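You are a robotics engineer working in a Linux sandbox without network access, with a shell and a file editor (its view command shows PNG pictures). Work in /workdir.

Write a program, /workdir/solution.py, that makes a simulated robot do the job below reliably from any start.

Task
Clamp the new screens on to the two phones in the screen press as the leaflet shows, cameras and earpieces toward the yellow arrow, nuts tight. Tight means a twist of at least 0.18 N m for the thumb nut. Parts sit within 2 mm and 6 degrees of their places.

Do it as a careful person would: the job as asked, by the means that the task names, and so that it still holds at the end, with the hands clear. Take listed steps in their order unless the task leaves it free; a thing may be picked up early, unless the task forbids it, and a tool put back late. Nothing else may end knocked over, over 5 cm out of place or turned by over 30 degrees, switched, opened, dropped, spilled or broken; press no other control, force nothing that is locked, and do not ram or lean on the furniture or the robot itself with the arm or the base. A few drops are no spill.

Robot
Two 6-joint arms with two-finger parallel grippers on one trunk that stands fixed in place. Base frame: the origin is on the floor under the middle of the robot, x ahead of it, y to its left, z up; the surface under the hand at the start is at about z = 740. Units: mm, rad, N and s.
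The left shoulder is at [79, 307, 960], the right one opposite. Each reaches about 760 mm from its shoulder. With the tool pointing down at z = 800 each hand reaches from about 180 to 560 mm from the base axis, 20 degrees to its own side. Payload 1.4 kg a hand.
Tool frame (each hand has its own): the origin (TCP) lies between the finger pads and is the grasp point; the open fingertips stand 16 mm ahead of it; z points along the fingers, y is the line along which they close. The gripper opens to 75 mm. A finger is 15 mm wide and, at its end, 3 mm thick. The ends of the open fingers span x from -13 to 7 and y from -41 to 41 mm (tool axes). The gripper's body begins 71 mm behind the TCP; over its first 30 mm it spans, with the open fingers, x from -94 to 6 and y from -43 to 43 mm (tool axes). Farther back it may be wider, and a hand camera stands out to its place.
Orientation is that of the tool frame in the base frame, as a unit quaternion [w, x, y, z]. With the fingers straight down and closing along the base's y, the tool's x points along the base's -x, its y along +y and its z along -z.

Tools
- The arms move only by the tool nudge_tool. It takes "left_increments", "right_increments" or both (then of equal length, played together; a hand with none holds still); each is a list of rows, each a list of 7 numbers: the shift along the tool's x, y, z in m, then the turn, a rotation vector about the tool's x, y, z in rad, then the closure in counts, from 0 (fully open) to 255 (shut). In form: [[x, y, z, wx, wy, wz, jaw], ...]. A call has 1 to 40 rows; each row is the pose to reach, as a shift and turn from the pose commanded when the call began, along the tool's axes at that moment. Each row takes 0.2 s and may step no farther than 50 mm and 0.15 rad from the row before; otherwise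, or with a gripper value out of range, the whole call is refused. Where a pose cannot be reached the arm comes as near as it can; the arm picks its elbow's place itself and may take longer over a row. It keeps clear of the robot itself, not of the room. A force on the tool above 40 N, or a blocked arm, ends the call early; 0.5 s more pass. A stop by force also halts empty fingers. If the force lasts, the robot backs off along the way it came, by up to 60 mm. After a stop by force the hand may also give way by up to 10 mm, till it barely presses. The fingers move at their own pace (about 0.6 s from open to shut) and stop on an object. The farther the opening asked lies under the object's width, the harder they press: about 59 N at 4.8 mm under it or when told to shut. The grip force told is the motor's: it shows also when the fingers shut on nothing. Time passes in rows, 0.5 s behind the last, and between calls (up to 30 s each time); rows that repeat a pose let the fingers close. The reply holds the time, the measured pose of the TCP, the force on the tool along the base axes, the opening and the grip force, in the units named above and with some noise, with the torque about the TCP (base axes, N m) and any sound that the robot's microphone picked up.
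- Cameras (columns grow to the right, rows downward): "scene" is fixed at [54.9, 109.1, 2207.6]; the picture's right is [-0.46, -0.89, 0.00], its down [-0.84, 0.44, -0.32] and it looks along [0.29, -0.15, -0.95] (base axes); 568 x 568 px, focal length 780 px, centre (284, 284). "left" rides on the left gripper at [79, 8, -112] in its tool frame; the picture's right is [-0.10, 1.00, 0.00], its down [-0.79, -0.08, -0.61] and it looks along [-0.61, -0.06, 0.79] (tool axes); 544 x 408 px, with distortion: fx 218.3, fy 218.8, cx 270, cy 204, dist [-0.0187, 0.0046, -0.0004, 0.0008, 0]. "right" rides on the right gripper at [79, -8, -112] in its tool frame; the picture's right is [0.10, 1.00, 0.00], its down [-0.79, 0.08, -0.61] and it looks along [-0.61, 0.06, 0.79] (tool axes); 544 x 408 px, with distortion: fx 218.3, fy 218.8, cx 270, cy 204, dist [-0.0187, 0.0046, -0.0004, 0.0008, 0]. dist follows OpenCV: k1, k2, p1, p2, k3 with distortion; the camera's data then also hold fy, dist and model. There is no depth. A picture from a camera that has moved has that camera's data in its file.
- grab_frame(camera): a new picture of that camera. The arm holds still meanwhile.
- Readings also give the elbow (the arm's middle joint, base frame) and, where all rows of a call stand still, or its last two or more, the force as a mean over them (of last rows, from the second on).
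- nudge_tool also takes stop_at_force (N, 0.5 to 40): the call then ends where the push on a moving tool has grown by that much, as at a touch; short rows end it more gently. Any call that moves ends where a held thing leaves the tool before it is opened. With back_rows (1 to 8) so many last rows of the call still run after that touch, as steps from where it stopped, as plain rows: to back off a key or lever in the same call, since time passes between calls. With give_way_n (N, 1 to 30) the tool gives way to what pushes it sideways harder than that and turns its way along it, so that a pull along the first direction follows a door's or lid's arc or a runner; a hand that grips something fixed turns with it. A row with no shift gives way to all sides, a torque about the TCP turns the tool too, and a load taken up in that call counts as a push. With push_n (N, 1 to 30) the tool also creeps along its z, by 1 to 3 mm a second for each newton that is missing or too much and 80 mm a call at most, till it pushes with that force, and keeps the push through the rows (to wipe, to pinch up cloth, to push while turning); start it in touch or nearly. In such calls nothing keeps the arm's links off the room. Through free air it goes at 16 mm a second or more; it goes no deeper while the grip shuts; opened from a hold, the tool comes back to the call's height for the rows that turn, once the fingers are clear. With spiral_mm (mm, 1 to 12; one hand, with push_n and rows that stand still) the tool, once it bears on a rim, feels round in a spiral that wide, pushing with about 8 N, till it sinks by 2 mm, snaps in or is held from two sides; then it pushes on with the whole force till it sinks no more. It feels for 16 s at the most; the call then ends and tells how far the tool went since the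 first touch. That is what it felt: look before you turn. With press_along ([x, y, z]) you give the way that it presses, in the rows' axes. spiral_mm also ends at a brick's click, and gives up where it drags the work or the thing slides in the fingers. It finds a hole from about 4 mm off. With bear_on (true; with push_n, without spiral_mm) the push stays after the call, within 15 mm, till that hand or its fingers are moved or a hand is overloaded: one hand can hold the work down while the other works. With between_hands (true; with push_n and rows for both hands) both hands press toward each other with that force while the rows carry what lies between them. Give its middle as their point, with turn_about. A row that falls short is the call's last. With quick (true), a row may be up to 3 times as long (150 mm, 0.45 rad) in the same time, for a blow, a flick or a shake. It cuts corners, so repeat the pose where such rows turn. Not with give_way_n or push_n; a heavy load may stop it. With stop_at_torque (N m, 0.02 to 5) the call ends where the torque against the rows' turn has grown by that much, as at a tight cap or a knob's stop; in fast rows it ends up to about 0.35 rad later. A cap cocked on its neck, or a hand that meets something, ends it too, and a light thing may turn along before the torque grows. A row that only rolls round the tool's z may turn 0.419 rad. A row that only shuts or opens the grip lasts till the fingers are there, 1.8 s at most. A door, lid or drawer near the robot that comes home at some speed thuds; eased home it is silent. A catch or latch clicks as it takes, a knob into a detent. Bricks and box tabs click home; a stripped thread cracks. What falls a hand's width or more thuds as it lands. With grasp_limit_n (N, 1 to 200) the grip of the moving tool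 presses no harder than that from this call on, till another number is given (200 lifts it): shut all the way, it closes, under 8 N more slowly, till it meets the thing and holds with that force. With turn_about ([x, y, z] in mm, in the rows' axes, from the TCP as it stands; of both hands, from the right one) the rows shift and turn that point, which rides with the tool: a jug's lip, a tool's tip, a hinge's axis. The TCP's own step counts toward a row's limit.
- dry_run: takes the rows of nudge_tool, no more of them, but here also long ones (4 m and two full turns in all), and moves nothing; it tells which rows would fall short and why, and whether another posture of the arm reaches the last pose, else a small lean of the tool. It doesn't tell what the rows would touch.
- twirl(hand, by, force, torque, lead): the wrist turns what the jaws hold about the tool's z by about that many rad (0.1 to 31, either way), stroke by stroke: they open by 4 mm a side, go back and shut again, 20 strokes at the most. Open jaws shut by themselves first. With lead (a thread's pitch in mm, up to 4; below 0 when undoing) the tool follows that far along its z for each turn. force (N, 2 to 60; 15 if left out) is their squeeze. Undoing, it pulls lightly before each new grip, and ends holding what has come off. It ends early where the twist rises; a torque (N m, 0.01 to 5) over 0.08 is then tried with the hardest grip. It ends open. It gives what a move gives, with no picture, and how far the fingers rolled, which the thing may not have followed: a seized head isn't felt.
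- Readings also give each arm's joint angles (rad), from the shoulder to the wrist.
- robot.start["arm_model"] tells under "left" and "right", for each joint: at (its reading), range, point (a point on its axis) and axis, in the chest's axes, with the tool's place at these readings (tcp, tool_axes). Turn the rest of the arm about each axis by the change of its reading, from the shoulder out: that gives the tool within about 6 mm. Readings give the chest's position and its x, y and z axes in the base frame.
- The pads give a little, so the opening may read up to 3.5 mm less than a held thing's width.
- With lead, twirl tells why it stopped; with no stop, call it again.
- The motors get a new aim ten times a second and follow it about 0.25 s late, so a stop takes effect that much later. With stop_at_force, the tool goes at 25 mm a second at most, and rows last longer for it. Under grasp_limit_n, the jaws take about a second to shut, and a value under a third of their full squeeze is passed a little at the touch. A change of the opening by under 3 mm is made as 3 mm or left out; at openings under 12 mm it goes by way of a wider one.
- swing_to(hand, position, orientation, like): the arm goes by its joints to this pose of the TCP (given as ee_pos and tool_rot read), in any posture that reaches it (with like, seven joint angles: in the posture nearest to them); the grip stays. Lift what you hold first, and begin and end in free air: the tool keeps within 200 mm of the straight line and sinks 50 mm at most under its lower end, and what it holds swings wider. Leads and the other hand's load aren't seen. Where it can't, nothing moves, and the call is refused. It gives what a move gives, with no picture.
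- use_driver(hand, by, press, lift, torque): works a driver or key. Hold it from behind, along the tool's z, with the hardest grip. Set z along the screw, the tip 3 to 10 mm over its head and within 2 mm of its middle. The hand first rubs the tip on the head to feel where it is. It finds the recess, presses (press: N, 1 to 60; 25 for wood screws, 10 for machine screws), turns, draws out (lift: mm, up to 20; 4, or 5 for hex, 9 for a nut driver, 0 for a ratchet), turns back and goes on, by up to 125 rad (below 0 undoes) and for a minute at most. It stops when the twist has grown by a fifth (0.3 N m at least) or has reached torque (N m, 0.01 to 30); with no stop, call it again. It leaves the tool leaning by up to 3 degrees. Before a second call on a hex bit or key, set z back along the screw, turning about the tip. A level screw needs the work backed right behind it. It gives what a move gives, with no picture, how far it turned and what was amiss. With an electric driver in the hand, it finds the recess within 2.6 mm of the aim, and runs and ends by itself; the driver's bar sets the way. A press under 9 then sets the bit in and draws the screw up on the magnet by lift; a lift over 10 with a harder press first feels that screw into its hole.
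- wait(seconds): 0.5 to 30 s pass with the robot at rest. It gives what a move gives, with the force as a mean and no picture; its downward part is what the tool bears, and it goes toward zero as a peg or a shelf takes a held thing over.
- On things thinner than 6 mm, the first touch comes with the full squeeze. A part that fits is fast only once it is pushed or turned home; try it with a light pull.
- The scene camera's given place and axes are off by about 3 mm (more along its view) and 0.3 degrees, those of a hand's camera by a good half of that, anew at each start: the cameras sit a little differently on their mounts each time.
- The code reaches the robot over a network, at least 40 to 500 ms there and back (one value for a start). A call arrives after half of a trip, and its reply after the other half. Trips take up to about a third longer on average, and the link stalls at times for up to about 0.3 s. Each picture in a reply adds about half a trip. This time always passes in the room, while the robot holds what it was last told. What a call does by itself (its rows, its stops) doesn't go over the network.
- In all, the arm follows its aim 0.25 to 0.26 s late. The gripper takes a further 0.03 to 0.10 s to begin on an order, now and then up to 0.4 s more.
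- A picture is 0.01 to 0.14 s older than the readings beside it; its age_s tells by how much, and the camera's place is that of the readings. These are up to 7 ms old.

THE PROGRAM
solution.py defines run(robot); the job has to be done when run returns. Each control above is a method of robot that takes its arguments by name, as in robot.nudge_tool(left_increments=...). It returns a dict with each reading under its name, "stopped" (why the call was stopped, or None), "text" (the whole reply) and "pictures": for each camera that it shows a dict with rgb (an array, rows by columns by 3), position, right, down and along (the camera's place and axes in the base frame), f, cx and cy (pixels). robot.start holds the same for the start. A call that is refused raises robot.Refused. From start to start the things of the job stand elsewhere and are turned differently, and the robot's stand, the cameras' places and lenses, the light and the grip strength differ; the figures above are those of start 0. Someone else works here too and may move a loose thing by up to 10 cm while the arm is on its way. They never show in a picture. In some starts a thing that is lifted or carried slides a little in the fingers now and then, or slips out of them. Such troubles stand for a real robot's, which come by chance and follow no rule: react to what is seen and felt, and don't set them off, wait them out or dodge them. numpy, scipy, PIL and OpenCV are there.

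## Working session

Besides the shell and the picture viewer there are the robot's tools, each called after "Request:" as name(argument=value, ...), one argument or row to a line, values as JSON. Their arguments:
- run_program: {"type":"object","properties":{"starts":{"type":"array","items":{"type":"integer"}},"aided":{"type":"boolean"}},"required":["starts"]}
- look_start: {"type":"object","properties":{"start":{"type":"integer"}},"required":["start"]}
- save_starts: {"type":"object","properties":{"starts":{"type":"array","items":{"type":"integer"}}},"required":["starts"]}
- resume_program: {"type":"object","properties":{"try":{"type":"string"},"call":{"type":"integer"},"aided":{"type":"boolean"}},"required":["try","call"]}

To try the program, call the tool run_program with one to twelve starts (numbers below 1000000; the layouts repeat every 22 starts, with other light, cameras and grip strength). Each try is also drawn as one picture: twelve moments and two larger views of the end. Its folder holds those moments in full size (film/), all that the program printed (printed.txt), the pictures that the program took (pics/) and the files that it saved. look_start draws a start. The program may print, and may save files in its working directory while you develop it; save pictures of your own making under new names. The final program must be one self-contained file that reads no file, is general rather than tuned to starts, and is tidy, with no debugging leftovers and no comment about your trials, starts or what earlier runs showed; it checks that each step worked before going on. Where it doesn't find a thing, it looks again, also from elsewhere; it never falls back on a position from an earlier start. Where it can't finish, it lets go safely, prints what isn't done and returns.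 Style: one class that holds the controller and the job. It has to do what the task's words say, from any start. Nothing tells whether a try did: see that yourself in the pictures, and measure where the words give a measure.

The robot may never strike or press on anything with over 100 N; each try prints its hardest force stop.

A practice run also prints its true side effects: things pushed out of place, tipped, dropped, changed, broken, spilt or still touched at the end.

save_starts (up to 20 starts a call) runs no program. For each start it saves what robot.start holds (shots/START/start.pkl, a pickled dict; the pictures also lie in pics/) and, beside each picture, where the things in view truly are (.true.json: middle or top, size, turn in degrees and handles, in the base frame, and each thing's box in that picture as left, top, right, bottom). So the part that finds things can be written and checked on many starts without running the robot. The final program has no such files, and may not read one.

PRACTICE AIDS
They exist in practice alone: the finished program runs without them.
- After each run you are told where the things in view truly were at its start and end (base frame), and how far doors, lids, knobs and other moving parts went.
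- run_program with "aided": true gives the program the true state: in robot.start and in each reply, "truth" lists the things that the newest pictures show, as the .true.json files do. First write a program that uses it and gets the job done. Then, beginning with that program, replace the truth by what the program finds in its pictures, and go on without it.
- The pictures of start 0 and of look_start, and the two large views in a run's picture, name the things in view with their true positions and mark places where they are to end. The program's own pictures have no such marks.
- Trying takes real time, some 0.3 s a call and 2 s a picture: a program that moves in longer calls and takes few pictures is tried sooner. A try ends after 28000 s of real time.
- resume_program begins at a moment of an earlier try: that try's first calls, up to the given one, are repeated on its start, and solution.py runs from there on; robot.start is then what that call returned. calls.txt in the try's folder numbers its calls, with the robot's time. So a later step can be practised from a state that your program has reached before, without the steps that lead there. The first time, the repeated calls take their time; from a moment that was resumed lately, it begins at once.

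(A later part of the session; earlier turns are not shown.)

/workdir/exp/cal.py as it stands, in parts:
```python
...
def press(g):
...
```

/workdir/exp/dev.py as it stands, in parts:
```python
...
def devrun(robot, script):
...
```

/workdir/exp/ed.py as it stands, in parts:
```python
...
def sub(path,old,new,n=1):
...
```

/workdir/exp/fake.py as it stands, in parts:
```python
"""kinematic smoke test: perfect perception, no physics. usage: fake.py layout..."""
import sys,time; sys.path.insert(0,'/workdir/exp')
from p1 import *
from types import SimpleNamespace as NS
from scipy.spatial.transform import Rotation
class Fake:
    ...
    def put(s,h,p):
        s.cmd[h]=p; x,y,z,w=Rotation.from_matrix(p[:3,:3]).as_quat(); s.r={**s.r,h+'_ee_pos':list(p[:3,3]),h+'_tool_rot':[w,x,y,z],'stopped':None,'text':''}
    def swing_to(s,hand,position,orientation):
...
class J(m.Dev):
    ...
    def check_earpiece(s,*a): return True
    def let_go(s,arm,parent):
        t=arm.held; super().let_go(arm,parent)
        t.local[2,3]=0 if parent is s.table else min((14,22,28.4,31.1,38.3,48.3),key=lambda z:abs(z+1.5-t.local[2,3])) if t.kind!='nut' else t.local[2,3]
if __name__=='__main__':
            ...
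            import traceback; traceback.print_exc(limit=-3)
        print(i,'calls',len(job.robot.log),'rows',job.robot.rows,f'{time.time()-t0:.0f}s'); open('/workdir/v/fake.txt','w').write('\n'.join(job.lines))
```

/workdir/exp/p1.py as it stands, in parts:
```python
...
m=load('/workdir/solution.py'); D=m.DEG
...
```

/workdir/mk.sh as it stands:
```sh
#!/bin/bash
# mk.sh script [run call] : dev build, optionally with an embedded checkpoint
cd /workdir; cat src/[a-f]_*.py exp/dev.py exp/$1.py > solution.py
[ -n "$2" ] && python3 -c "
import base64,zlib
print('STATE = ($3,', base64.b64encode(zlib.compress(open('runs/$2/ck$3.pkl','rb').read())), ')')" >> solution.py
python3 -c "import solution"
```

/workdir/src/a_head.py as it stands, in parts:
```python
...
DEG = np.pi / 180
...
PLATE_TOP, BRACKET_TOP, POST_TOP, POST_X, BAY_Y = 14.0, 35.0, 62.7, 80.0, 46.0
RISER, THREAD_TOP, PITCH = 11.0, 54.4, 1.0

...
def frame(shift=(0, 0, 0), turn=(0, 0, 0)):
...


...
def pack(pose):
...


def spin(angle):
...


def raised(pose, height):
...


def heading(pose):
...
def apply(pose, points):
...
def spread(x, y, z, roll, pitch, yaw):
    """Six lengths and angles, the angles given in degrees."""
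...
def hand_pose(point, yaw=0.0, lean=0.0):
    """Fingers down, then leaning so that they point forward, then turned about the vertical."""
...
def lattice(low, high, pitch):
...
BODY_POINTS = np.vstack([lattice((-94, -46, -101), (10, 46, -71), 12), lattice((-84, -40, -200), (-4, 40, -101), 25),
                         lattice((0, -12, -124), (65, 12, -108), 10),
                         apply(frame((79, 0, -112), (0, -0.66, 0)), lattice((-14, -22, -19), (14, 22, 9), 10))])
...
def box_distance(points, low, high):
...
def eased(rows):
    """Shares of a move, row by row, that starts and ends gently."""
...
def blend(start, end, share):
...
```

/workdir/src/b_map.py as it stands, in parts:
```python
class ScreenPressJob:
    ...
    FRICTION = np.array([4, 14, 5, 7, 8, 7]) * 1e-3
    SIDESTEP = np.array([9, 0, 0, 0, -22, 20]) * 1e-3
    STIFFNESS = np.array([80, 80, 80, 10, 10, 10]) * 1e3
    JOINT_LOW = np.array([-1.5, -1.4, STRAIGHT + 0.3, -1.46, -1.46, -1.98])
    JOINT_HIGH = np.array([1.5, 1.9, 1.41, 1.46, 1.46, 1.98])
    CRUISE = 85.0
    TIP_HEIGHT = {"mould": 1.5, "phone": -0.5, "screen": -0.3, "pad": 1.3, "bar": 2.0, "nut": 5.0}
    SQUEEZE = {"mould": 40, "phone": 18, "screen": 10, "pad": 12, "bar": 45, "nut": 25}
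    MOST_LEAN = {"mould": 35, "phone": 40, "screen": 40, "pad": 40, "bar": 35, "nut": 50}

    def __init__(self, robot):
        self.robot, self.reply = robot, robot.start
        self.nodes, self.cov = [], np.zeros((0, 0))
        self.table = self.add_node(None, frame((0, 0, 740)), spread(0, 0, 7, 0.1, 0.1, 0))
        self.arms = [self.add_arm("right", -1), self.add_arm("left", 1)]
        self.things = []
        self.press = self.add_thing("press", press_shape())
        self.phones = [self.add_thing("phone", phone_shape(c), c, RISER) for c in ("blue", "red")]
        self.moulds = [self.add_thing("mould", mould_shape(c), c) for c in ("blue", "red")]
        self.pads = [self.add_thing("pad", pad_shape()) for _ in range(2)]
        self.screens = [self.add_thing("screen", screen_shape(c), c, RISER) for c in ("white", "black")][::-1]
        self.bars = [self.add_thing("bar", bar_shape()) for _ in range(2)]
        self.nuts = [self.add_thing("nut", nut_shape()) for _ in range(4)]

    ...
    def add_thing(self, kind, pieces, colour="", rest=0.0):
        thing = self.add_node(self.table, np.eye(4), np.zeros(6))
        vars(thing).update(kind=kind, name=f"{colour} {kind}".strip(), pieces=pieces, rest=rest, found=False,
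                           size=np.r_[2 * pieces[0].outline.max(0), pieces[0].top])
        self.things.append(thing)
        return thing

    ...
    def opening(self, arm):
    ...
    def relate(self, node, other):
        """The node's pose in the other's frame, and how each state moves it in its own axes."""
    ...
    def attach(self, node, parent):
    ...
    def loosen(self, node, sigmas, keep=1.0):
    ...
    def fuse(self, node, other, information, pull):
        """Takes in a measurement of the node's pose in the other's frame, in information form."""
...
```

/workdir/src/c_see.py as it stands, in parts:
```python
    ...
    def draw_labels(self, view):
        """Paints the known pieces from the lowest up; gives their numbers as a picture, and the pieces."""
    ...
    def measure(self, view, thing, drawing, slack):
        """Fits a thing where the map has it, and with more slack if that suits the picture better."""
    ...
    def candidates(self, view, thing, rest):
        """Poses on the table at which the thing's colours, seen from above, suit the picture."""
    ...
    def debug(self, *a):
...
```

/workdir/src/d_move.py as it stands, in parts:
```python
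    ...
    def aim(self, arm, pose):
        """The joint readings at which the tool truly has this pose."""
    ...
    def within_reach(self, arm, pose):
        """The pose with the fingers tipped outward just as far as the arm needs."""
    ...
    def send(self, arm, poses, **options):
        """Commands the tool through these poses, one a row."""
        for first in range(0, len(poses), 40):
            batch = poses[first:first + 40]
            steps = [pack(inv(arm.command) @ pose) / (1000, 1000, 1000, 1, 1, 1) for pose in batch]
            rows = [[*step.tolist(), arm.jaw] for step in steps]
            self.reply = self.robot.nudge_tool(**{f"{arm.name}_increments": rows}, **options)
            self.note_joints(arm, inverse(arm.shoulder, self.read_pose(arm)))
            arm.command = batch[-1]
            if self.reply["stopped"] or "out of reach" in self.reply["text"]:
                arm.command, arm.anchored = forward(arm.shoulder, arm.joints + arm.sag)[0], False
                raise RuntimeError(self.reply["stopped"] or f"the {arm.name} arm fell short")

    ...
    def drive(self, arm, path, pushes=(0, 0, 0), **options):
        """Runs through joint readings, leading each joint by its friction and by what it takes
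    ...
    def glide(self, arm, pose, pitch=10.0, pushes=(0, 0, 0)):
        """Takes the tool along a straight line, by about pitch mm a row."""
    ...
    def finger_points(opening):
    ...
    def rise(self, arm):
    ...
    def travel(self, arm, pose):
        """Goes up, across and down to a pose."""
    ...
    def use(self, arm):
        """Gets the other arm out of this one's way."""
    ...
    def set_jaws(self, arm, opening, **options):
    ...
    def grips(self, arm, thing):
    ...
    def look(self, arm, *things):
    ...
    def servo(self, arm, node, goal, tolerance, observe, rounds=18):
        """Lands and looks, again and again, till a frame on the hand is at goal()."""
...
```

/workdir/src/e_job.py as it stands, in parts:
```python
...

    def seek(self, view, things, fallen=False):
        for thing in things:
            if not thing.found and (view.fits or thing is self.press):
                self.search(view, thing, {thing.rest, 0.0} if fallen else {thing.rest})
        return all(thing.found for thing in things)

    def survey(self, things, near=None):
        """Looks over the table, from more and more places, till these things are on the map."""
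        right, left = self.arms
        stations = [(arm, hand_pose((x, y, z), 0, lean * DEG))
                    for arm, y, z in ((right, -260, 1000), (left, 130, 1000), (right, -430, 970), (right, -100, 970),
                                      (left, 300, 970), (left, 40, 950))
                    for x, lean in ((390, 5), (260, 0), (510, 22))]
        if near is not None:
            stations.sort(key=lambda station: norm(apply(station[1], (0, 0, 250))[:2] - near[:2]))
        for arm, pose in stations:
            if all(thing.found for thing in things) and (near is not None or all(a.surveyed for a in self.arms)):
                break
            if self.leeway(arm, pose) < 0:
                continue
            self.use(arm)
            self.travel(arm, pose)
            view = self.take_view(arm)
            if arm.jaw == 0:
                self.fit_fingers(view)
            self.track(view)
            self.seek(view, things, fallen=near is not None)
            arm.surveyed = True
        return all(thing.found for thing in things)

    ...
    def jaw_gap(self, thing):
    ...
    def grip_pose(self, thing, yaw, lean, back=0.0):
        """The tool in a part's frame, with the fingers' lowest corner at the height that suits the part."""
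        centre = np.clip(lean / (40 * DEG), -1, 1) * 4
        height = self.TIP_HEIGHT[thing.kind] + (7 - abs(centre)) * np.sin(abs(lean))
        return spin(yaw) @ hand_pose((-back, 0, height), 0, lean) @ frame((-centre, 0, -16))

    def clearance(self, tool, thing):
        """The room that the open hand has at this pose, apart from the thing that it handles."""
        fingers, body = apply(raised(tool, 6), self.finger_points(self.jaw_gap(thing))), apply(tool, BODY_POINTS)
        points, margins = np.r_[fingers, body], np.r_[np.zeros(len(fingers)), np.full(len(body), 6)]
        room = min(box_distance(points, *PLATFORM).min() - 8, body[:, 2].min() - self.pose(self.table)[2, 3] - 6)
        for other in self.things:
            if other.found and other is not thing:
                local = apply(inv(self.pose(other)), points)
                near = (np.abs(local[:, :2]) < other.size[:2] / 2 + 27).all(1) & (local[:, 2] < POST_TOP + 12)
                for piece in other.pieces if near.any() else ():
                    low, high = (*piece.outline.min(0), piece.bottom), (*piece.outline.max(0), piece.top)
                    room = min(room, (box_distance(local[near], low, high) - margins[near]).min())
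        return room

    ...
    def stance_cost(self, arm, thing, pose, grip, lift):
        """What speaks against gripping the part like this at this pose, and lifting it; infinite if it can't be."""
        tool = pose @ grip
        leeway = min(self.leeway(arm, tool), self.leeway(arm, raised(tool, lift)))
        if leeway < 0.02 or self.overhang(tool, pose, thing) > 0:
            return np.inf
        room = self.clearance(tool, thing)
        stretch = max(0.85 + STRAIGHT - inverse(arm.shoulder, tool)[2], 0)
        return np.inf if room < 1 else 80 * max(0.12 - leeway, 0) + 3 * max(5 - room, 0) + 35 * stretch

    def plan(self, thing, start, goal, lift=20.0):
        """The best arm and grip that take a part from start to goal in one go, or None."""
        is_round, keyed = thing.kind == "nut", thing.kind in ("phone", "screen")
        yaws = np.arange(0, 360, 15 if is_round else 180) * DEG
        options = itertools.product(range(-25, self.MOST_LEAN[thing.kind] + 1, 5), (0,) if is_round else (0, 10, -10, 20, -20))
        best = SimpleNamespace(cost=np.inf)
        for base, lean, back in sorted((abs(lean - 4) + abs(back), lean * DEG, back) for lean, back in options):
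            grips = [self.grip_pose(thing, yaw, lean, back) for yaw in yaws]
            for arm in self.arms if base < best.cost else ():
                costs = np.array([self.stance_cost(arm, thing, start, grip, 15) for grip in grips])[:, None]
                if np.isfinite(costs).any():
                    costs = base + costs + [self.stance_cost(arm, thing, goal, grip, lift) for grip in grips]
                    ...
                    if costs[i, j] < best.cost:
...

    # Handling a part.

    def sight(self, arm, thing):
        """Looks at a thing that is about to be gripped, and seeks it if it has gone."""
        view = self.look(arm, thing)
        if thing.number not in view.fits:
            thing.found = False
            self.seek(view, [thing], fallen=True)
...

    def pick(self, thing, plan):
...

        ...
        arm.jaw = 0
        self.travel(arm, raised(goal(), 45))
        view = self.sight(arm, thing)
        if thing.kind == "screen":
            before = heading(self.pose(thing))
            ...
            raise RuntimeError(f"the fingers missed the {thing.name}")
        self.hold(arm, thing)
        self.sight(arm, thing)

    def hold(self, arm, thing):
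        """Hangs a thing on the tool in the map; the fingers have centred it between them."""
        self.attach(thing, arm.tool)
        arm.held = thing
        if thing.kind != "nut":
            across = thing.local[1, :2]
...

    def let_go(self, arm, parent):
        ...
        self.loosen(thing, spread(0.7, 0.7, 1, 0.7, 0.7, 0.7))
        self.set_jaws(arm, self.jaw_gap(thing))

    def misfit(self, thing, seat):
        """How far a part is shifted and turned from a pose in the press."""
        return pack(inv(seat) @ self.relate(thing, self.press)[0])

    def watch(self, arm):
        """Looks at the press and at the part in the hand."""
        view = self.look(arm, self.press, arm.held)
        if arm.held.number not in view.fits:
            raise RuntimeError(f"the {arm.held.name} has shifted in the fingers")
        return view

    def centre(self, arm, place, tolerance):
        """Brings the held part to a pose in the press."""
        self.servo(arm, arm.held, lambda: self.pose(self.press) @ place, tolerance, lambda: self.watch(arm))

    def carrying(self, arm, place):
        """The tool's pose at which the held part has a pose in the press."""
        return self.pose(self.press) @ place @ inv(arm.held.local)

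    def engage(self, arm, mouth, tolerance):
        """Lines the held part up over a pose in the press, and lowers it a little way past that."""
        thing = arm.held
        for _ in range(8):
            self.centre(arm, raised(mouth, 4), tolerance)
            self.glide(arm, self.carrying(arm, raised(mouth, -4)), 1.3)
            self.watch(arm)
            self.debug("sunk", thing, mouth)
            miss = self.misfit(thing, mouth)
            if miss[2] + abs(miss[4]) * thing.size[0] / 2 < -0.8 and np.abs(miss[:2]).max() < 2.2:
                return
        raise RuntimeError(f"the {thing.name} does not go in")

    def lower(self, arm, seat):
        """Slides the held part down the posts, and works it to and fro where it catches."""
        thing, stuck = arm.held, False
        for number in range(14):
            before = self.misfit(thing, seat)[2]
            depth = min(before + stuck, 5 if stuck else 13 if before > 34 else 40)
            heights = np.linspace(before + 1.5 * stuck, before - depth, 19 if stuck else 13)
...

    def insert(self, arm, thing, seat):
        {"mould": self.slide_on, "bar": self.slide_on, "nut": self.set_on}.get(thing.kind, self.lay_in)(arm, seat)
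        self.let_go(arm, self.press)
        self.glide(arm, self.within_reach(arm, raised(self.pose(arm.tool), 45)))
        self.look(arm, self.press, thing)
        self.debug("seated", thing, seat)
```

View /workdir/v/a.png

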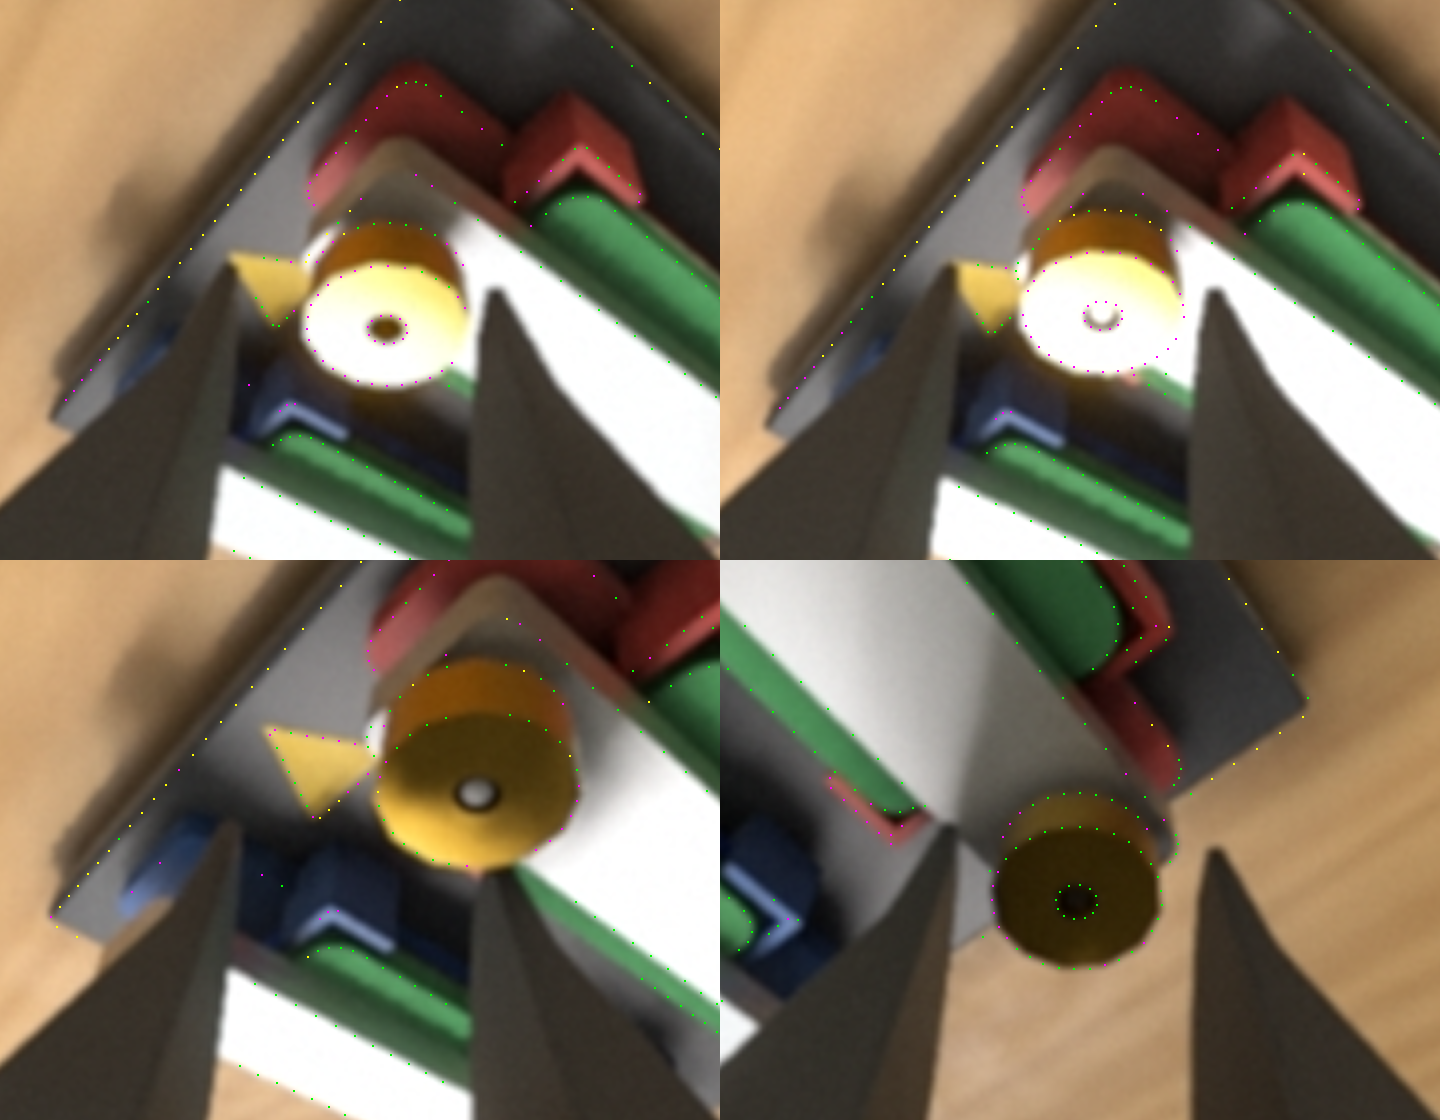

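```bash
cd /workdir && cat > /tmp/e.py <<'EOF'
import sys; sys.path.insert(0,'/workdir/exp')
from ed import *
sub('a_','RISER, THREAD_TOP, PITCH = 11.0, 54.4, 1.0','RISER, BAR_TOP, THREAD_TOP, PITCH = 11.0, 48.3, 54.3, 1.0')
sub('b_','''        self.things = []
''','''        self.things, self.spots = [], []
''')
sub('b_','''                           size=np.r_[2 * pieces[0].outline.max(0), pieces[0].top])''','''                           size=np.r_[2 * pieces[0].outline.max(0), pieces[0].top], stances=[], done=False)''')
sub('b_','''    MOST_LEAN =''','''    NUT_SQUEEZE, NUT_TORQUE = 42, 0.38
    MOST_LEAN =''')
method('c_','taken','''
    def taken(self, pose, others):
        """Whether a pose on the table lies within one of these things."""
        point = (self.pose(self.table) @ pose)[:3, 3]
        return any((np.abs(apply(inv(self.pose(other)), point)[:2]) < other.size[:2] / 2 + 3).all() for other in others)
''')
method('c_','search','''
    def search(self, view, thing, fallen):
        """Seeks a thing anywhere in a view, and puts it on the map if its outline fits.
        One that has fallen may lie on top of others, and aslant."""
        def suppose(pose):
            thing.parent, thing.local, thing.found = self.table, pose, True
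            self.loosen(thing, spread(6, 6, 6, 8, 6, 4) if fallen else spread(6, 6, 0.3, 0.2, 0.2, 4), keep=0)

        others = [other for other in self.things if other.found and (other.kind == thing.kind or not fallen)]
        rests = (0, 12, 24, 36) if fallen else (thing.rest,)
        poses = [pose for rest in rests for pose in self.candidates(view, thing, rest) if not self.taken(pose, others)]
        trials = []
        for pose in poses:
            suppose(pose)
            fit = self.measure(view, thing, self.draw_labels(view), np.zeros(6))
            if fit is not None and fit.share > 0.72 and fit.quality > 0.66 and fit.strain < 30:
                trials.append((fit, pose))
            self.debug("candidate", thing, pose, fit)
        thing.found = False
        if trials:
            fit, pose = max(trials, key=lambda trial: trial[0].quality)
            suppose(pose)
            self.loosen(thing, spread(150, 150, 0, 0, 0, 40))
            self.fuse(thing, view.arm.camera, fit.information, fit.pull)
            view.fits[thing.number] = fit
        return thing.found
''')
method('e_','seek','''
    def seek(self, view, things, fallen=False):
        for thing in things:
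            for aslant in range(1 + fallen):
                if not thing.found and (view.fits or thing is self.press):
                    self.search(view, thing, aslant)
''')
sub('e_','''            stations.sort(key=lambda station: norm(apply(station[1], (0, 0, 250))[:2] - near[:2]))
''','''            stations.sort(key=lambda station: norm(apply(station[1], (0, 0, 250))[:2] - near[:2]))
            arm = min(self.arms, key=lambda arm: norm(arm.shoulder - near) + 60 * arm.parked)
            stations[:0] = [(arm, self.within_reach(arm, frame((*near[:2], z), (0, 0, yaw)) @ hand_pose((25, 0, 0))))
                            for z, yaw in ((890, 0), (870, 0.7), (870, -0.7))]
''')
sub('e_','''        height = self.TIP_HEIGHT[thing.kind] + (7 - abs(centre)) * np.sin(abs(lean))
''','''        on_riser = thing.parent is self.table and abs(thing.local[2, 3] - RISER) < 1.5
        height = max(self.TIP_HEIGHT[thing.kind], -1 if on_riser else 0.3) + (7 - abs(centre)) * np.sin(abs(lean))
''')
sub('e_','''        return np.inf if room < 1 else 80 * max(0.12 - leeway, 0) + 3 * max(5 - room, 0) + 35 * stretch
''','''        tried = sum(norm(pack(inv(stance) @ tool)[3:]) < 8 * DEG for stance in thing.stances)
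        return np.inf if room < 1 else 80 * max(0.12 - leeway, 0) + 3 * max(5 - room, 0) + 35 * stretch + 4 * tried**2
''')
sub('e_','''    # Handling a part.
''','''    def fits_at(self, thing, pose):
        """Whether a thing at this pose would lie clear of the others."""
        half = thing.size * (0.5, 0.5, 0)
        points = apply(pose, lattice(-half, half, 8))
        return all(box_distance(apply(inv(self.pose(other)), points)[:, :2], -other.size[:2] / 2, other.size[:2] / 2).min() > 8
                   for other in self.things if other.found and other is not thing)

    def plan_relay(self, thing, goal, lift):
        """A place that another part has left, from which this one can go on to its goal, and the plan to get it there."""
        start, table = self.pose(thing), self.pose(self.table)
        for yaws in ((0,),) if thing.kind == "nut" else ((0, 180), (25, -25, 155, 205), (60, -60, 120, -120), (90, -90)):
            best = (np.inf, None, None)
            for spot, yaw in itertools.product(self.spots, yaws):
                pose = table @ spot @ spin(yaw * DEG)
                on_riser = spot[2, 3] > RISER / 2
                if (on_riser and (not thing.rest or yaw % 180)) or not self.fits_at(thing, pose):
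                    continue
                first = self.plan(thing, start, pose)
                second = first and self.plan(thing, pose, goal, lift)
                if second:
                    cost = first.cost + 2 * second.cost + 60 * (thing.kind == "screen" and not on_riser)
                    best = min(best, (cost, first, spot @ spin(yaw * DEG) @ first.turn), key=lambda entry: entry[0])
            if best[1]:
                return best[1:]
        return None

    def plan_drag(self, thing):
        """The arm, tool pose and shift that draw a thing to where it can be gripped."""
        start = self.pose(thing)
        top = apply(start, (0, 0, thing.size[2]))
        for length, angle in itertools.product((30, 50, 70), np.arange(0, 360, 45) * DEG):
            shift = frame((length * np.cos(angle), length * np.sin(angle), 0))
            short = blend(start, shift @ start, 0.7)
            if not self.fits_at(thing, shift @ start) or not self.plan(thing, short, short):
                continue
            for lean, yaw, arm in itertools.product((-10, 10, -20, 20, 30), (90, -90), self.arms):
                tool = hand_pose(top, heading(start) + yaw * DEG, lean * DEG) @ frame((-7 * np.sign(lean), 0, -16))
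                leeway = min(self.leeway(arm, pose) for pose in (tool, raised(tool, 30), shift @ tool))
                if leeway > 0.05 and min(self.clearance(pose, thing, 75) for pose in (tool, shift @ tool)) > 1:
                    return SimpleNamespace(arm=arm, grip=inv(start) @ tool, shift=shift)
        raise RuntimeError(f"neither hand can get at the {thing.name}")

    # Handling a part.
''')
sub('e_','def clearance(self, tool, thing):','def clearance(self, tool, thing, opening):')
sub('e_','self.finger_points(self.jaw_gap(thing))), apply(tool, BODY_POINTS)','self.finger_points(opening)), apply(tool, BODY_POINTS)')
sub('e_','room = self.clearance(tool, thing)','room = self.clearance(tool, thing, self.jaw_gap(thing))')
method('e_','sight','''
    def lose(self, thing):
        thing.found, thing.last_place = False, self.pose(thing)[:3, 3]

    def sight(self, arm, thing):
        """Looks at a thing that is about to be gripped, and seeks it if it has gone."""
        view = self.look(arm, thing)
        if thing.number not in view.fits:
            self.lose(thing)
            raise RuntimeError(f"the {thing.name} is not where it was")
        return view
''')
sub('e_','and seeks it if it has gone','and takes it off the map if it has gone')
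sub('e_','''        self.travel(arm, raised(goal(), 45))
        view = self.sight(arm, thing)
''','''        thing.stances.append(goal())
        self.travel(arm, raised(goal(), 45))
        view = self.sight(arm, thing)
''')
sub('e_','''        self.hold(arm, thing)
        self.sight(arm, thing)
''','''        self.hold(arm, thing)
        self.look(arm, thing)
''')
sub('e_','''        self.attach(thing, arm.tool)
        arm.held = thing
''','''        thing.home = self.relate(thing, self.table)[0]
        if abs(thing.home[2, 3] - thing.rest) < 1 and thing.home[2, 2] > np.cos(DEG):
            self.spots.append(thing.home)
        self.attach(thing, arm.tool)
        arm.held = thing
''')
sub('e_','''        self.set_jaws(arm, self.jaw_gap(thing))

''','''        self.set_jaws(arm, self.jaw_gap(thing))
        self.glide(arm, self.within_reach(arm, raised(self.pose(arm.tool), 45)))

    def set_down(self, arm, place):
        """Lays the held thing at a pose on the table."""
        def goal():
            return self.pose(self.table) @ raised(place, 1)

        thing = arm.held
        self.travel(arm, raised(goal(), 14) @ inv(thing.local))
        self.look(arm, thing)
        self.servo(arm, thing, goal, spread(3, 3, 2, 3, 3, 30 if thing.kind == "nut" else 3), lambda: self.look(arm, thing))
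        self.let_go(arm, self.table)
        self.settle(thing, place, spread(99, 99, 0.3, 0.2, 0.2, 99))

    def settle(self, thing, place, sigmas):
        """Tells the map that a thing has come to rest at this pose on its parent."""
        information = np.diag(sigmas**-2)
        self.loosen(thing, spread(0.5, 0.5, 2, 2, 2, 0.5))
        self.fuse(thing, thing.parent, information, information @ pack(inv(thing.local) @ place))

    def drag(self, thing, plan):
        """Presses the fingertips on a thing and draws it over the table."""
        def goal():
            return raised(self.pose(thing) @ plan.grip, 2)

        arm = plan.arm
        self.use(arm)
        arm.jaw = 0
        self.travel(arm, raised(plan.shift @ goal(), 40))
        self.sight(arm, thing)
        self.glide(arm, raised(goal(), 15))
        self.servo(arm, arm.tool, goal, spread(3, 5, 2, 1, 4, 4), lambda: self.look(arm, thing))
        shares = np.r_[np.zeros(5), eased(norm(plan.shift[:3, 3]) / 4)]
        path = [self.aim(arm, raised(blend(goal(), plan.shift @ goal(), share), -2)) for share in shares]
        self.drive(arm, path, np.outer(np.minimum(np.arange(len(path)) * 1.3, 5), (0, 0, -1)))
        self.drive(arm, [arm.joints])
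        self.glide(arm, self.within_reach(arm, raised(self.pose(arm.tool), 45)))
        self.lose(thing)
        thing.last_place = apply(plan.shift, thing.last_place)

''')
method('e_','insert','''
    def insert(self, arm, thing, seat):
        """Takes the held part to its seat, lets it go and tells whether it is seen to sit there."""
        method = {"mould": self.slide_on, "bar": self.slide_on, "nut": self.set_on}.get(thing.kind, self.lay_in)
        try:
            method(arm, seat)
        except RuntimeError:
            if not self.grips(arm, thing):
                raise
            method(arm, seat)
        self.let_go(arm, self.press)
        self.sight(arm, thing)
        self.debug("seated", thing, seat)
''')
sub('e_','lets it go and tells whether it is seen to sit there','lets it go and looks where it has come to lie')
sub('e_','''        view = self.look(arm, thing)
        if thing.number not in view.fits:
            self.lose''','''        view = self.look(arm, *[self.press] * (thing.parent is self.press), thing)
        if thing.number not in view.fits:
            self.lose''')
sub('d_','''                raise RuntimeError(self.reply["stopped"] or''','''                if "stop_at_torque" in options and "torque" in (self.reply["stopped"] or ""):
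                    return
                raise RuntimeError(self.reply["stopped"] or''')
EOF
python3 /tmp/e.py; cat > src/f_nut.py <<'EOF'
    # Running the nuts down.

    def nut_grip(self, nut, yaw, lean):
        """The tool's pose around a nut on its post."""
        return self.pose(self.press) @ frame(nut.local[:3, 3] + (0, 0, 1)) @ self.grip_pose(nut, yaw, lean)

    def plan_strokes(self, nut):
        """The arm and lean that turn a nut farthest in one stroke, and the yaws at which that begins and ends."""
        best = SimpleNamespace(merit=-np.inf)
        for arm, lean in itertools.product(self.arms, np.arange(0, 46, 5) * DEG):
            away = self.pose(nut)[:3, 3] - arm.shoulder
            yaws = np.arctan2(away[1], away[0]) - heading(self.pose(self.press)) + np.arange(105, -106, -5) * DEG
            costs = [self.stance_cost(arm, nut, self.pose(nut), inv(self.pose(nut)) @ self.nut_grip(nut, yaw, lean), 10)
                     for yaw in yaws]
            for usable, run in itertools.groupby(zip(costs, yaws), lambda pair: pair[0] < 7):
                run = [yaw for _, yaw in run]
                merit = run[0] - run[-1] - 2.5 * lean
                if usable and len(run) > 8 and merit > best.merit:
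                    best = SimpleNamespace(merit=merit, arm=arm, lean=lean, first=run[0], last=run[-1])
        if best.merit == -np.inf:
            raise RuntimeError("neither arm can turn the nut")
        return best

    def swivel(self, nut, plan, yaw, pitch=0.13, **options):
        """Turns the hand about a nut's post to this yaw, and gives the angle by which it went clockwise."""
        def present():
            across = self.relate(plan.arm.tool, self.press)[0][:2, 1]
            middle = (plan.first + plan.last) / 2
            return middle + np.angle(complex(across[1], -across[0]) * np.exp(-1j * middle))

        before = present()
        yaws = np.linspace(before, yaw, int(abs(yaw - before) / pitch) + 2)[1:]
        self.drive(plan.arm, [self.aim(plan.arm, self.nut_grip(nut, each, plan.lean)) for each in yaws], **options)
        return before - present()

    def nip_up(self, nut, plan, yaw):
        """Goes on from this yaw in small steps, and tells whether the nut comes to hold the full twist at rest."""
        twists = [0.0]
        for yaw in np.arange(yaw - 0.06, plan.last, -0.06):
            self.swivel(nut, plan, yaw, 0.04)
            twists.append(self.reply[f"{plan.arm.name}_moment"][2])
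            self.debug("twist", twists[-1], self.opening(plan.arm), self.reply[f"{plan.arm.name}_grasp_force"])
            if twists[-1] > self.NUT_TORQUE and sum(twists[-2:]) > 1.7 * self.NUT_TORQUE:
                return True
        return False

    def run_down(self, nut, gap=None):
        """Turns a nut stroke by stroke till it is this far over its bar or, with no gap given, till it is tight."""
        def start():
            return self.nut_grip(nut, plan.first, plan.lean)

        def observe():
            if not self.sees_press(self.look(arm, self.press, nut)):
                raise RuntimeError("the press is not where it was")

        plan = self.plan_strokes(nut)
        arm, tolerance = plan.arm, spread(3, 4, 2.5, 3, 3, 6)
        self.use(arm)
        arm.jaw = 85
        self.travel(arm, raised(start(), 25))
        for _ in range(int(75 / (plan.first - plan.last))):
            observe()
            self.debug("nut", nut.local[:3, 3] - (0, 0, BAR_TOP), "off", pack(inv(start()) @ self.pose(arm.tool))[:3])
            if np.abs(pack(inv(start()) @ self.pose(arm.tool)) / tolerance).max() > 1:
                self.servo(arm, arm.tool, start, tolerance, observe)
            to_go = (nut.local[2, 3] - BAR_TOP - (-9 if gap is None else gap)) * 2 * np.pi / PITCH
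            if to_go < 1:
                return
            self.set_jaws(arm, 0, grasp_limit_n=self.NUT_SQUEEZE)
            if not self.grips(arm, nut):
                raise RuntimeError("the fingers missed the nut")
            turned = self.swivel(nut, plan, max(plan.last, plan.first - to_go), stop_at_torque=0.2)
            nut.local[2, 3] = max(nut.local[2, 3] - turned * PITCH / (2 * np.pi), BAR_TOP)
            self.loosen(nut, spread(0.02, 0.02, 0.12, 0.1, 0.1, 0))
            self.debug("stroke", round(turned, 2), self.reply[f"{arm.name}_moment"][2], self.reply["stopped"])
            nut.tight = self.reply["stopped"] and nut.local[2, 3] < BAR_TOP + 1.5 and self.nip_up(nut, plan, plan.first - turned)
            self.set_jaws(arm, 50)
            if nut.tight:
                return
            self.swivel(nut, plan, plan.first)
        raise RuntimeError("the nut does not come tight")

    # The job.

    def sees_press(self, view):
        return any(self.press in (self.nodes[number], self.nodes[number].parent) for number in view.fits)

    def is_seated(self, thing, seat):
        """Whether a part sits in its place; if so, the map is told that it rests there."""
        if not thing.found or thing.parent not in (self.table, self.press):
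            return False
        yaw = heading(self.relate(thing, self.press)[0])
        seat = seat @ spin({"nut": yaw, "phone": 0, "screen": 0}.get(thing.kind, np.pi * round(yaw / np.pi)))
        miss = self.misfit(thing, seat)
        on_posts = thing.kind in ("mould", "bar", "nut")
        highest = miss[2] + np.abs(miss[[4, 3]]) @ thing.size[:2] / 2
        if norm(miss[:2]) > (3 if on_posts else 2) or abs(miss[5]) > 5 * DEG or abs(miss[2]) > 2.2 or highest > 3.5:
            return False
        self.attach(thing, self.press)
        play = 0.3 if on_posts else 99
        self.settle(thing, seat, spread(play, play, 0.2, 0.15, 0.15, play))
        return True

    def free_hands(self):
        """After a mishap: lays back what a hand still holds, and brings the open hands up."""
        for arm in self.arms:
            thing = arm.held
            if thing is not None and self.grips(arm, thing):
                self.set_down(arm, thing.home)
            elif thing is not None:
                self.lose(thing)
                arm.held = None
            elif arm.jaw == 255:
                self.set_jaws(arm, self.opening(arm) + 14)
            if not arm.parked:
                self.rise(arm)

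    def persist(self, step, tries):
        """Repeats a step till it tells that it has worked."""
        mishap = None
        for _ in range(tries):
            try:
                if mishap:
                    self.free_hands()
                mishap = None
                if step() is not False:
                    return
            except (RuntimeError, self.robot.Refused) as error:
                mishap = error
                print(f"Trying again: {error}.")
                self.debug("TROUBLE", error)
        raise RuntimeError(mishap or "a part does not stay in its place")

    @staticmethod
    def lift_over(thing, seat):
        return POST_TOP + 8 - seat[2, 3] if thing.kind in ("mould", "bar", "nut") else 20

    def advance(self, thing, seat):
        """Takes a part to its seat, or else to a better place on the way; tells whether it sits there."""
        if not thing.found and not self.survey([thing], near=thing.last_place):
            raise LookupError(f"the {thing.name} is nowhere to be seen")
        if self.is_seated(thing, seat):
            return True
        start, goal, lift = self.pose(thing), self.pose(self.press) @ seat, self.lift_over(thing, seat)
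        plan = self.plan(thing, start, goal, lift)
        relay = (not plan or plan.cost > 60) and self.plan(thing, start, start) and self.plan_relay(thing, goal, lift)
        if relay:
            self.pick(thing, relay[0])
            self.set_down(relay[0].arm, relay[1])
        elif plan:
            self.pick(thing, plan)
            self.insert(plan.arm, thing, seat @ plan.turn)
        else:
            self.drag(thing, self.plan_drag(thing))
        return self.is_seated(thing, seat)

    def install(self, things, seats):
        """Seats a set of parts, the easiest first; parts that are alike go wherever they go best."""
        costs = np.zeros((len(things), len(seats)))
        for (i, thing), (j, seat) in itertools.product(enumerate(things), enumerate(seats)):
            plan = self.plan(thing, self.pose(thing), self.pose(self.press) @ seat, self.lift_over(thing, seat))
            way = norm(self.misfit(thing, seat)[:2])
            costs[i, j] = np.inf if thing.name != things[j].name else (plan.cost if plan else 150) + way / 20
        for i, j in sorted(zip(*linear_sum_assignment(costs)), key=lambda pair: costs[pair]):
            self.persist(partial(self.advance, things[i], seats[j]), 12)
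            things[i].done = True

    def assemble(self):
        self.persist(partial(self.survey, self.things), 2)
        height = PLATE_TOP
        for pair in (self.moulds, self.phones, self.screens, self.pads, self.bars):
            self.install(pair, [frame((0, y, height)) for y in (BAY_Y, -BAY_Y)])
            height += pair[0].size[2]
        self.install(self.nuts, [frame((x, y, THREAD_TOP)) for x in (POST_X, -POST_X) for y in (BAY_Y, -BAY_Y)])
        self.clamp()

    def clamp(self):
        """A bar would tip under a single nut, so one waits just over it while the other is tightened."""
        for side in (1, -1):
            near, far = sorted((nut for nut in self.nuts if nut.local[1, 3] * side > 0), key=lambda nut: nut.local[0, 3])
            for nut, gap in ((near, 0.6), (far, None), (near, None)):
                self.persist(partial(self.run_down, nut, gap), 4)

    def run(self):
        try:
            self.assemble()
            print("Both screens are clamped on, and all four nuts are tight.")
        except (RuntimeError, LookupError) as error:
            print(f"Giving up: {error}.")
            print("Not in place:", ", ".join(thing.name for thing in self.things[1:] if not thing.done) or "nothing")
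            print("Nuts that are not tight:", sum(not nut.tight for nut in self.nuts))
        for step in (self.free_hands, *[partial(self.park, arm) for arm in self.arms]):
            try:
                step()
            except (RuntimeError, self.robot.Refused) as error:
                print(f"While clearing the hands: {error}.")
EOF
python3 - <<'EOF'
import sys; sys.path.insert(0,'/workdir/exp')
from ed import *
sub('a_','from types import','from functools import partial\nfrom types import')
sub('a_','from scipy.spatial','from scipy.optimize import linear_sum_assignment\nfrom scipy.spatial')
sub('b_','stances=[], done=False)','stances=[], done=False, tight=False)')
sub('f_','return any(self.press in (self.nodes[number], self.nodes[number].parent) for number in view.fits)','return any(number == self.press.number or self.nodes[number].parent is self.press for number in view.fits)')
sub('f_','if not thing.found or thing.parent not in (self.table, self.press):','if not thing.found:')
s=open('/workdir/exp/fake.py').read()
s=s.replace('''    def let_go(s,arm,parent):
        t=arm.held; super().let_go(arm,parent)
        t.local[2,3]=0 if parent is s.table else''','''    def seek(s,v,things,fallen=False):
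        for t in things:
            if not t.found: t.found=True; t.local[:2,3]=t.last_place[:2]
    def swivel(s,nut,plan,yaw,pitch=.13,**k):
        low=nut.local[2,3]<48.4 and k
        r=super().swivel(nut,plan,plan.first-.2 if low else yaw,pitch,**k); s.reply={**s.reply,'stopped':'torque' if low else None,plan.arm.name+'_moment':[0,0,.4]}; return r
    def pick(s,t,p): s.out+=f" {t.kind[:2]}:{p.arm.name[0]}{p.lean/D:.0f}/{p.cost:.0f}"; super().pick(t,p)
    def set_down(s,a,p): s.out+=f">({p[0,3]:.0f},{p[1,3]:.0f},{p[2,3]:.0f})"; super().set_down(a,p)
    def drag(s,t,p): s.out+=f" DRAG{p.arm.name[0]}{s.pose(t)[0,3]:.0f}{p.shift[:2,3].round()}"; super().drag(t,p)
    def plan_strokes(s,n): p=super().plan_strokes(n); s.out+=f" T{p.arm.name[0]}{p.lean/D:.0f}/{(p.first-p.last)/D:.0f}" if p.lean else ''; return p
    out=''
    def let_go(s,arm,parent):
        t=arm.held; super().let_go(arm,parent)
        t.local[2,3]=t.local[2,3] if parent is s.table else''').replace("f'{time.time()-t0:.0f}s');","f'{time.time()-t0:.0f}s',job.out);").replace("'stopped':None,","'stopped':None,h+'_moment':[0,0,0],")
open('/workdir/exp/fake.py','w').write(s)
EOF
cat > exp/x5.py <<'EOF'
def script(job): job.run()
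def run(robot): devrun(robot, script)
EOF
./mk.sh x5; (python3 exp/fake.py 0 1 2 3 4 5 6 7 8 9 10 > /tmp/f1 2>&1 &  python3 exp/fake.py 11 12 13 14 15 16 17 18 19 20 21 > /tmp/f2 2>&1; wait); cat /tmp/f1 /tmp/f2 | grep -v "^Both" | uniq | cut -c1-330 | head -60
```

```text
Traceback (most recent call last):
  File "/workdir/solution.py", line 1354, in persist
    if step() is not False:
       ~~~~^^
  File "/workdir/solution.py", line 1373, in advance
    plan = self.plan(thing, start, goal, lift)
  File "/workdir/solution.py", line 989, in plan
    costs[~np.eye(len(yaws), dtype=bool) & keyed] = np.inf
    ~~~~~^^^^^^^^^^^^^^^^^^^^^^^^^^^^^^^^^^^^^^^^
OverflowError: cannot convert float infinity to integer
Giving up: a part does not stay in its place.
Not in place: pad, pad, white screen, black screen, bar, bar, nut, nut, nut, nut
Nuts that are not tight: 4
0 calls 302 rows 1671 12s  mo:r5/1 mo:r30/26 mo:r10/6 ph:r5/1 ph:r25/27 sc:r20/20 sc:r5/1 sc:r5/9 sc:r15/19 sc:r-5/20 sc:r30/26 sc:r-5/28 sc:r5/33 sc:r30/34 sc:r40/36 sc:r15/43 sc:r40/44
Giving up: a part does not stay in its place.
Not in place: pad, pad, white screen, black screen, bar, bar, nut, nut, nut, nut
Nuts that are not tight: 4
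1 calls 280 rows 1582 10s  mo:r5/1 mo:r5/3 ph:r5/1 ph:r5/1 sc:r5/1 sc:r5/1 sc:r5/9 sc:r-5/9 sc:r15/11 sc:r-5/17 sc:r15/19 sc:r-15/19 sc:r25/21 sc:r-15/27 sc:r25/29 sc:r-25/29
Giving up: a part does not stay in its place.
Not in place: pad, pad, white screen, black screen, bar, bar, nut, nut, nut, nut
Nuts that are not tight: 4
2 calls 280 rows 1550 10s  mo:r5/1 mo:r15/11 ph:r5/1 ph:r5/8 sc:r5/1 sc:r5/9 sc:r-5/9 sc:r15/11 sc:r-5/17 sc:r15/19 sc:r-15/19 sc:r25/21 sc:r-15/27 sc:r25/29 sc:r35/31 sc:r5/33
Giving up: a part does not stay in its place.
Not in place: pad, pad, white screen, black screen, bar, bar, nut, nut, nut, nut
Nuts that are not tight: 4
3 calls 308 rows 1778 11s  mo:r5/1 mo:r25/25 mo:r5/1 ph:r0/4 ph:l40/42 sc:r5/1 sc:r5/9 sc:r-5/9 sc:r15/11 sc:r-5/17 sc:r15/19 sc:r-15/19 sc:r25/21 sc:r-15/27 sc:r25/29 sc:r35/31 sc:r5/33
Giving up: a part does not stay in its place.
Not in place: pad, pad, white screen, black screen, bar, bar, nut, nut, nut, nut
Nuts that are not tight: 4
4 calls 300 rows 1643 10s  mo:r5/1 mo:r20/20 mo:r5/1 ph:r0/4 ph:r15/19 sc:r5/1 sc:r5/9 sc:r-5/9 sc:r15/11 sc:r-5/17 sc:r15/19 sc:r25/21 sc:r25/29 sc:r35/31 sc:r5/33 sc:r-15/36 sc:r35/39
Giving up: a part does not stay in its place.
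Not in place: pad, pad, white screen, black screen, bar, bar, nut, nut, nut, nut
Nuts that are not tight: 4
5 calls 308 rows 1786 11s  mo:r5/1 mo:r30/26 mo:r5/4 ph:r5/1 ph:l40/48 sc:r5/1 sc:r5/9 sc:r15/11 sc:r-5/14 sc:r15/19 sc:r25/21 sc:r-5/22 sc:r25/29 sc:r35/31 sc:r5/33 sc:r35/39 sc:r15/43
6 calls 235 rows 1477 10s  mo:r5/1 mo:r20/19 ph:r-5/13 ph:r30/31 sc:r5/1 sc:r5/1 sc:r5/9 sc:r-5/9 sc:r15/11 sc:r-10/14 sc:r0/15 sc:r-5/17 sc:r15/19
Giving up: a part does not stay in its place.
Not in place: pad, pad, white screen, black screen, bar, bar, nut, nut, nut, nut
Nuts that are not tight: 4
7 calls 294 rows 1690 10s  mo:r5/1 mo:l15/13 ph:r-5/9 ph:l15/13 sc:r5/1 sc:r5/1 sc:r5/9 sc:r-5/9 sc:r15/11 sc:r-5/17 sc:r15/19 sc:r-15/19 sc:r25/21 sc:r-15/27 sc:r25/29 sc:r35/31
Giving up: a part does not stay in its place.
Not in place: pad, pad, white screen, black screen, bar, bar, nut, nut, nut, nut
Nuts that are not tight: 4
8 calls 314 rows 1825 11s  mo:r5/1 mo:l35/34 mo:r10/6 ph:r5/1 ph:l35/34 sc:r5/1 sc:r5/9 sc:r-5/9 sc:r15/11 sc:r-5/17 sc:r15/19 sc:r25/21 sc:r25/29 sc:r35/31 sc:r5/33 sc:r35/39 sc:r-5/41
Giving up: a part does not stay in its place.
Not in place: pad, pad, white screen, black screen, bar, bar, nut, nut, nut, nut
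Nuts that are not tight: 4
9 calls 314 rows 1827 10s  mo:r5/1 mo:l30/26 mo:r5/1 ph:r-5/9 ph:l30/26 sc:r5/1 sc:r5/1 sc:r5/9 sc:r-5/9 sc:r15/11 sc:r-5/17 sc:r15/19 sc:r-15/20 sc:r25/21 sc:r-15/28 sc:r25/29 sc:r35/31
Giving up: a part does not stay in its place.
Not in place: pad, pad, white screen, black screen, bar, bar, nut, nut, nut, nut
Nuts that are not tight: 4
10 calls 300 rows 1641 10s  mo:r5/1 mo:r25/26 mo:r5/1 ph:r5/1 ph:r15/22 sc:r5/2 sc:r5/1 sc:r5/9 sc:r15/11 sc:r-5/12 sc:r15/19 sc:r-5/20 sc:r25/21 sc:r25/29 sc:r35/31 sc:r5/33 sc:r35/39
Giving up: a part does not stay in its place.
Not in place: pad, pad, white screen, black screen, bar, bar, nut, nut, nut, nut
Nuts that are not tight: 4
11 calls 294 rows 1687 11s  mo:r5/1 mo:l10/7 ph:r5/1 ph:l10/7 sc:r5/1 sc:r5/9 sc:r-5/9 sc:r15/11 sc:r-5/17 sc:r15/19 sc:r25/21 sc:r-15/26 sc:r25/29 sc:r35/31 sc:r5/33 sc:r-15/34
Giving up: a part does not stay in its place.
Not in place: pad, pad, white screen, black screen, bar, bar, nut, nut, nut, nut
Nuts that are not tight: 4
12 calls 280 rows 1580 10s  mo:r5/1 mo:r10/7 ph:r5/1 ph:r10/15 sc:r5/1 sc:r0/4 sc:r10/6 sc:r0/12 sc:r10/14 sc:r-10/14 sc:r20/16 sc:r-10/22 sc:r20/24 sc:r-20/24 sc:r30/26 sc:r-20/32
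Giving up: a part does not stay in its place.
```

```bash
cd /workdir && python3 - <<'EOF'
import sys,re; sys.path.insert(0,'/workdir/exp')
from ed import *
sub('e_','for grip in grips])[:, None]','for grip in grips], float)[:, None]')
s=open('/workdir/exp/fake.py').read()
s=re.sub(r"        t.local\[2,3\]=t.local\[2,3\] if parent.*","        if parent is s.press: t.local=m.frame((*t.local[:2,3],dict(mould=14,phone=22,screen=28.4,pad=31.1,bar=38.3,nut=54.3)[t.kind]),(0,0,m.heading(t.local)))\n        if parent is s.press and t.kind in('mould','bar','nut'): t.local[:2,3]=np.round(t.local[:2,3]/(80,46))*(80,46)",s)
open('/workdir/exp/fake.py','w').write(s)
EOF
cat > fk.sh <<'EOF'
#!/bin/bash
cd /workdir; (python3 exp/fake.py 0 1 2 3 4 5 6 7 8 9 10 > /tmp/f1 2>&1 &  python3 exp/fake.py 11 12 13 14 15 16 17 18 19 20 21 > /tmp/f2 2>&1; wait); cat /tmp/f1 /tmp/f2 | grep -v "^Both" | uniq | sed -E 's/ [a-z]{2}:[rl]-?[0-9]+\/[12]?[0-9]( |$)/\1/g; s/ [a-z]{2}:[rl]-?[0-9]+\/[12]?[0-9]( |$)/\1/g; s/ [a-z]{2}:[rl]-?[0-9]+\/[12]?[0-9]( |$)/\1/g; s/ [a-z]{2}:[rl]-?[0-9]+\/[12]?[0-9]( |$)/\1/g' | cut -c1-330 | head -50
EOF
chmod +x fk.sh; ./mk.sh x5; ./fk.sh
```

```text
Trying again: the fingers missed the nut.
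Giving up: the fingers missed the nut.
Not in place: nut, nut, nut
Nuts that are not tight: 4
0 calls 340 rows 2274 21s  sc:l40/37 nu:r35/37 nu:r40/39 nu:r35/41 nu:r40/43 nu:r30/43 nu:r35/31 nu:r35/32 nu:r35/32 nu:r35/35 nu:r35/36 nu:r35/36 nu:r35/36 nu:r35/40 nu:r45/41 nu:r45/41 nu:r45/41 nu:r45/41
1 calls 638 rows 5583 37s  DRAGr199[30.  0.]
2 calls 653 rows 5667 42s  DRAGr206[30.  0.] nu:l35/36 Tr5/210
3 calls 636 rows 5618 36s  ph:l40/42 sc:l40/42 Tr10/210 Tr5/210
Trying again: the fingers missed the nut.
Giving up: the fingers missed the nut.
Not in place: nothing
Nuts that are not tight: 4
4 calls 453 rows 3300 37s  sc:l40/42 nu:r30/33 nu:r45/48 nu:r45/52 nu:r50/52 nu:r50/56 nu:r45/64 nu:r50/68 nu:r45/84>(501,-352,0) Tr20/130 Tr20/130 Tr20/130 Tr20/130
Trying again: the fingers missed the nut.
Giving up: the fingers missed the nut.
Not in place: nut, nut
Nuts that are not tight: 4
5 calls 329 rows 2271 19s  ph:l40/48 sc:l40/48 nu:r30/32 nu:r35/36 nu:r40/36 nu:r40/36 nu:r40/39 nu:r35/40 nu:r40/40 nu:r40/40 nu:r45/41 nu:r45/41 nu:r40/43 nu:r35/44 nu:r45/45
6 calls 661 rows 5906 43s  ph:r30/31 sc:l20/18>(417,127,11) sc:r30/31 DRAGr203[30.  0.] Tr5/210
7 calls 657 rows 5759 46s  ba:r-25/60>(265,-81,-0) Tr5/210
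Trying again: the fingers missed the nut.
Trying again: neither hand can get at the nut.
Giving up: neither hand can get at the nut.
Not in place: nut
Nuts that are not tight: 4
8 calls 289 rows 1964 55s  mo:l35/34 ph:l35/34 sc:l35/34 nu:r40/38 nu:r30/38
Trying again: the fingers missed the nut.
Giving up: the fingers missed the nut.
Not in place: nut
Nuts that are not tight: 4
9 calls 374 rows 2661 44s  nu:r35/44 nu:r50/48 nu:r35/48 nu:l50/49 nu:l50/51 nu:l50/52 nu:l50/53 nu:l50/55 nu:l50/56 nu:l50/58 nu:l50/60 nu:l50/62 nu:l50/64 nu:l50/65 nu:l50/67
Trying again: the fingers missed the nut.
Giving up: the fingers missed the nut.
Not in place: nut, nut
Nuts that are not tight: 4
10 calls 332 rows 2225 24s  sc:l40/45 nu:r30/34 nu:l50/49 nu:l50/50 nu:l50/52 nu:l50/53 nu:l50/54 nu:l50/55 nu:l50/56 nu:l50/59 nu:l50/65 nu:l50/65 nu:l50/66 nu:l50/68
Trying again: the fingers missed the nut.
Giving up: the fingers missed the nut.
Not in place: nothing
Nuts that are not tight: 4
11 calls 462 rows 3418 35s  nu:l40/36 nu:l40/36 nu:l40/37 nu:l40/40 nu:l40/40 nu:l40/41 nu:l35/42 nu:l45/42 nu:l30/46 Tr20/120 Tr20/120 Tr20/120 Tr20/120
12 calls 651 rows 5693 42s  DRAGr193[50.  0.]
Trying again: the fingers missed the nut.
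Giving up: the fingers missed the nut.
Not in place: nut
Nuts that are not tight: 4
13 calls 357 rows 2570 27s  nu:r30/31 nu:l40/37 nu:l40/39 nu:l40/39 nu:l40/41 nu:l45/42 nu:l40/43 nu:l45/43 nu:l40/43 nu:l50/46 nu:l50/46 nu:l50/46 nu:l45/46
Trying again: the fingers missed the nut.
Giving up: the fingers missed the nut.
Not in place: nut, nut
```

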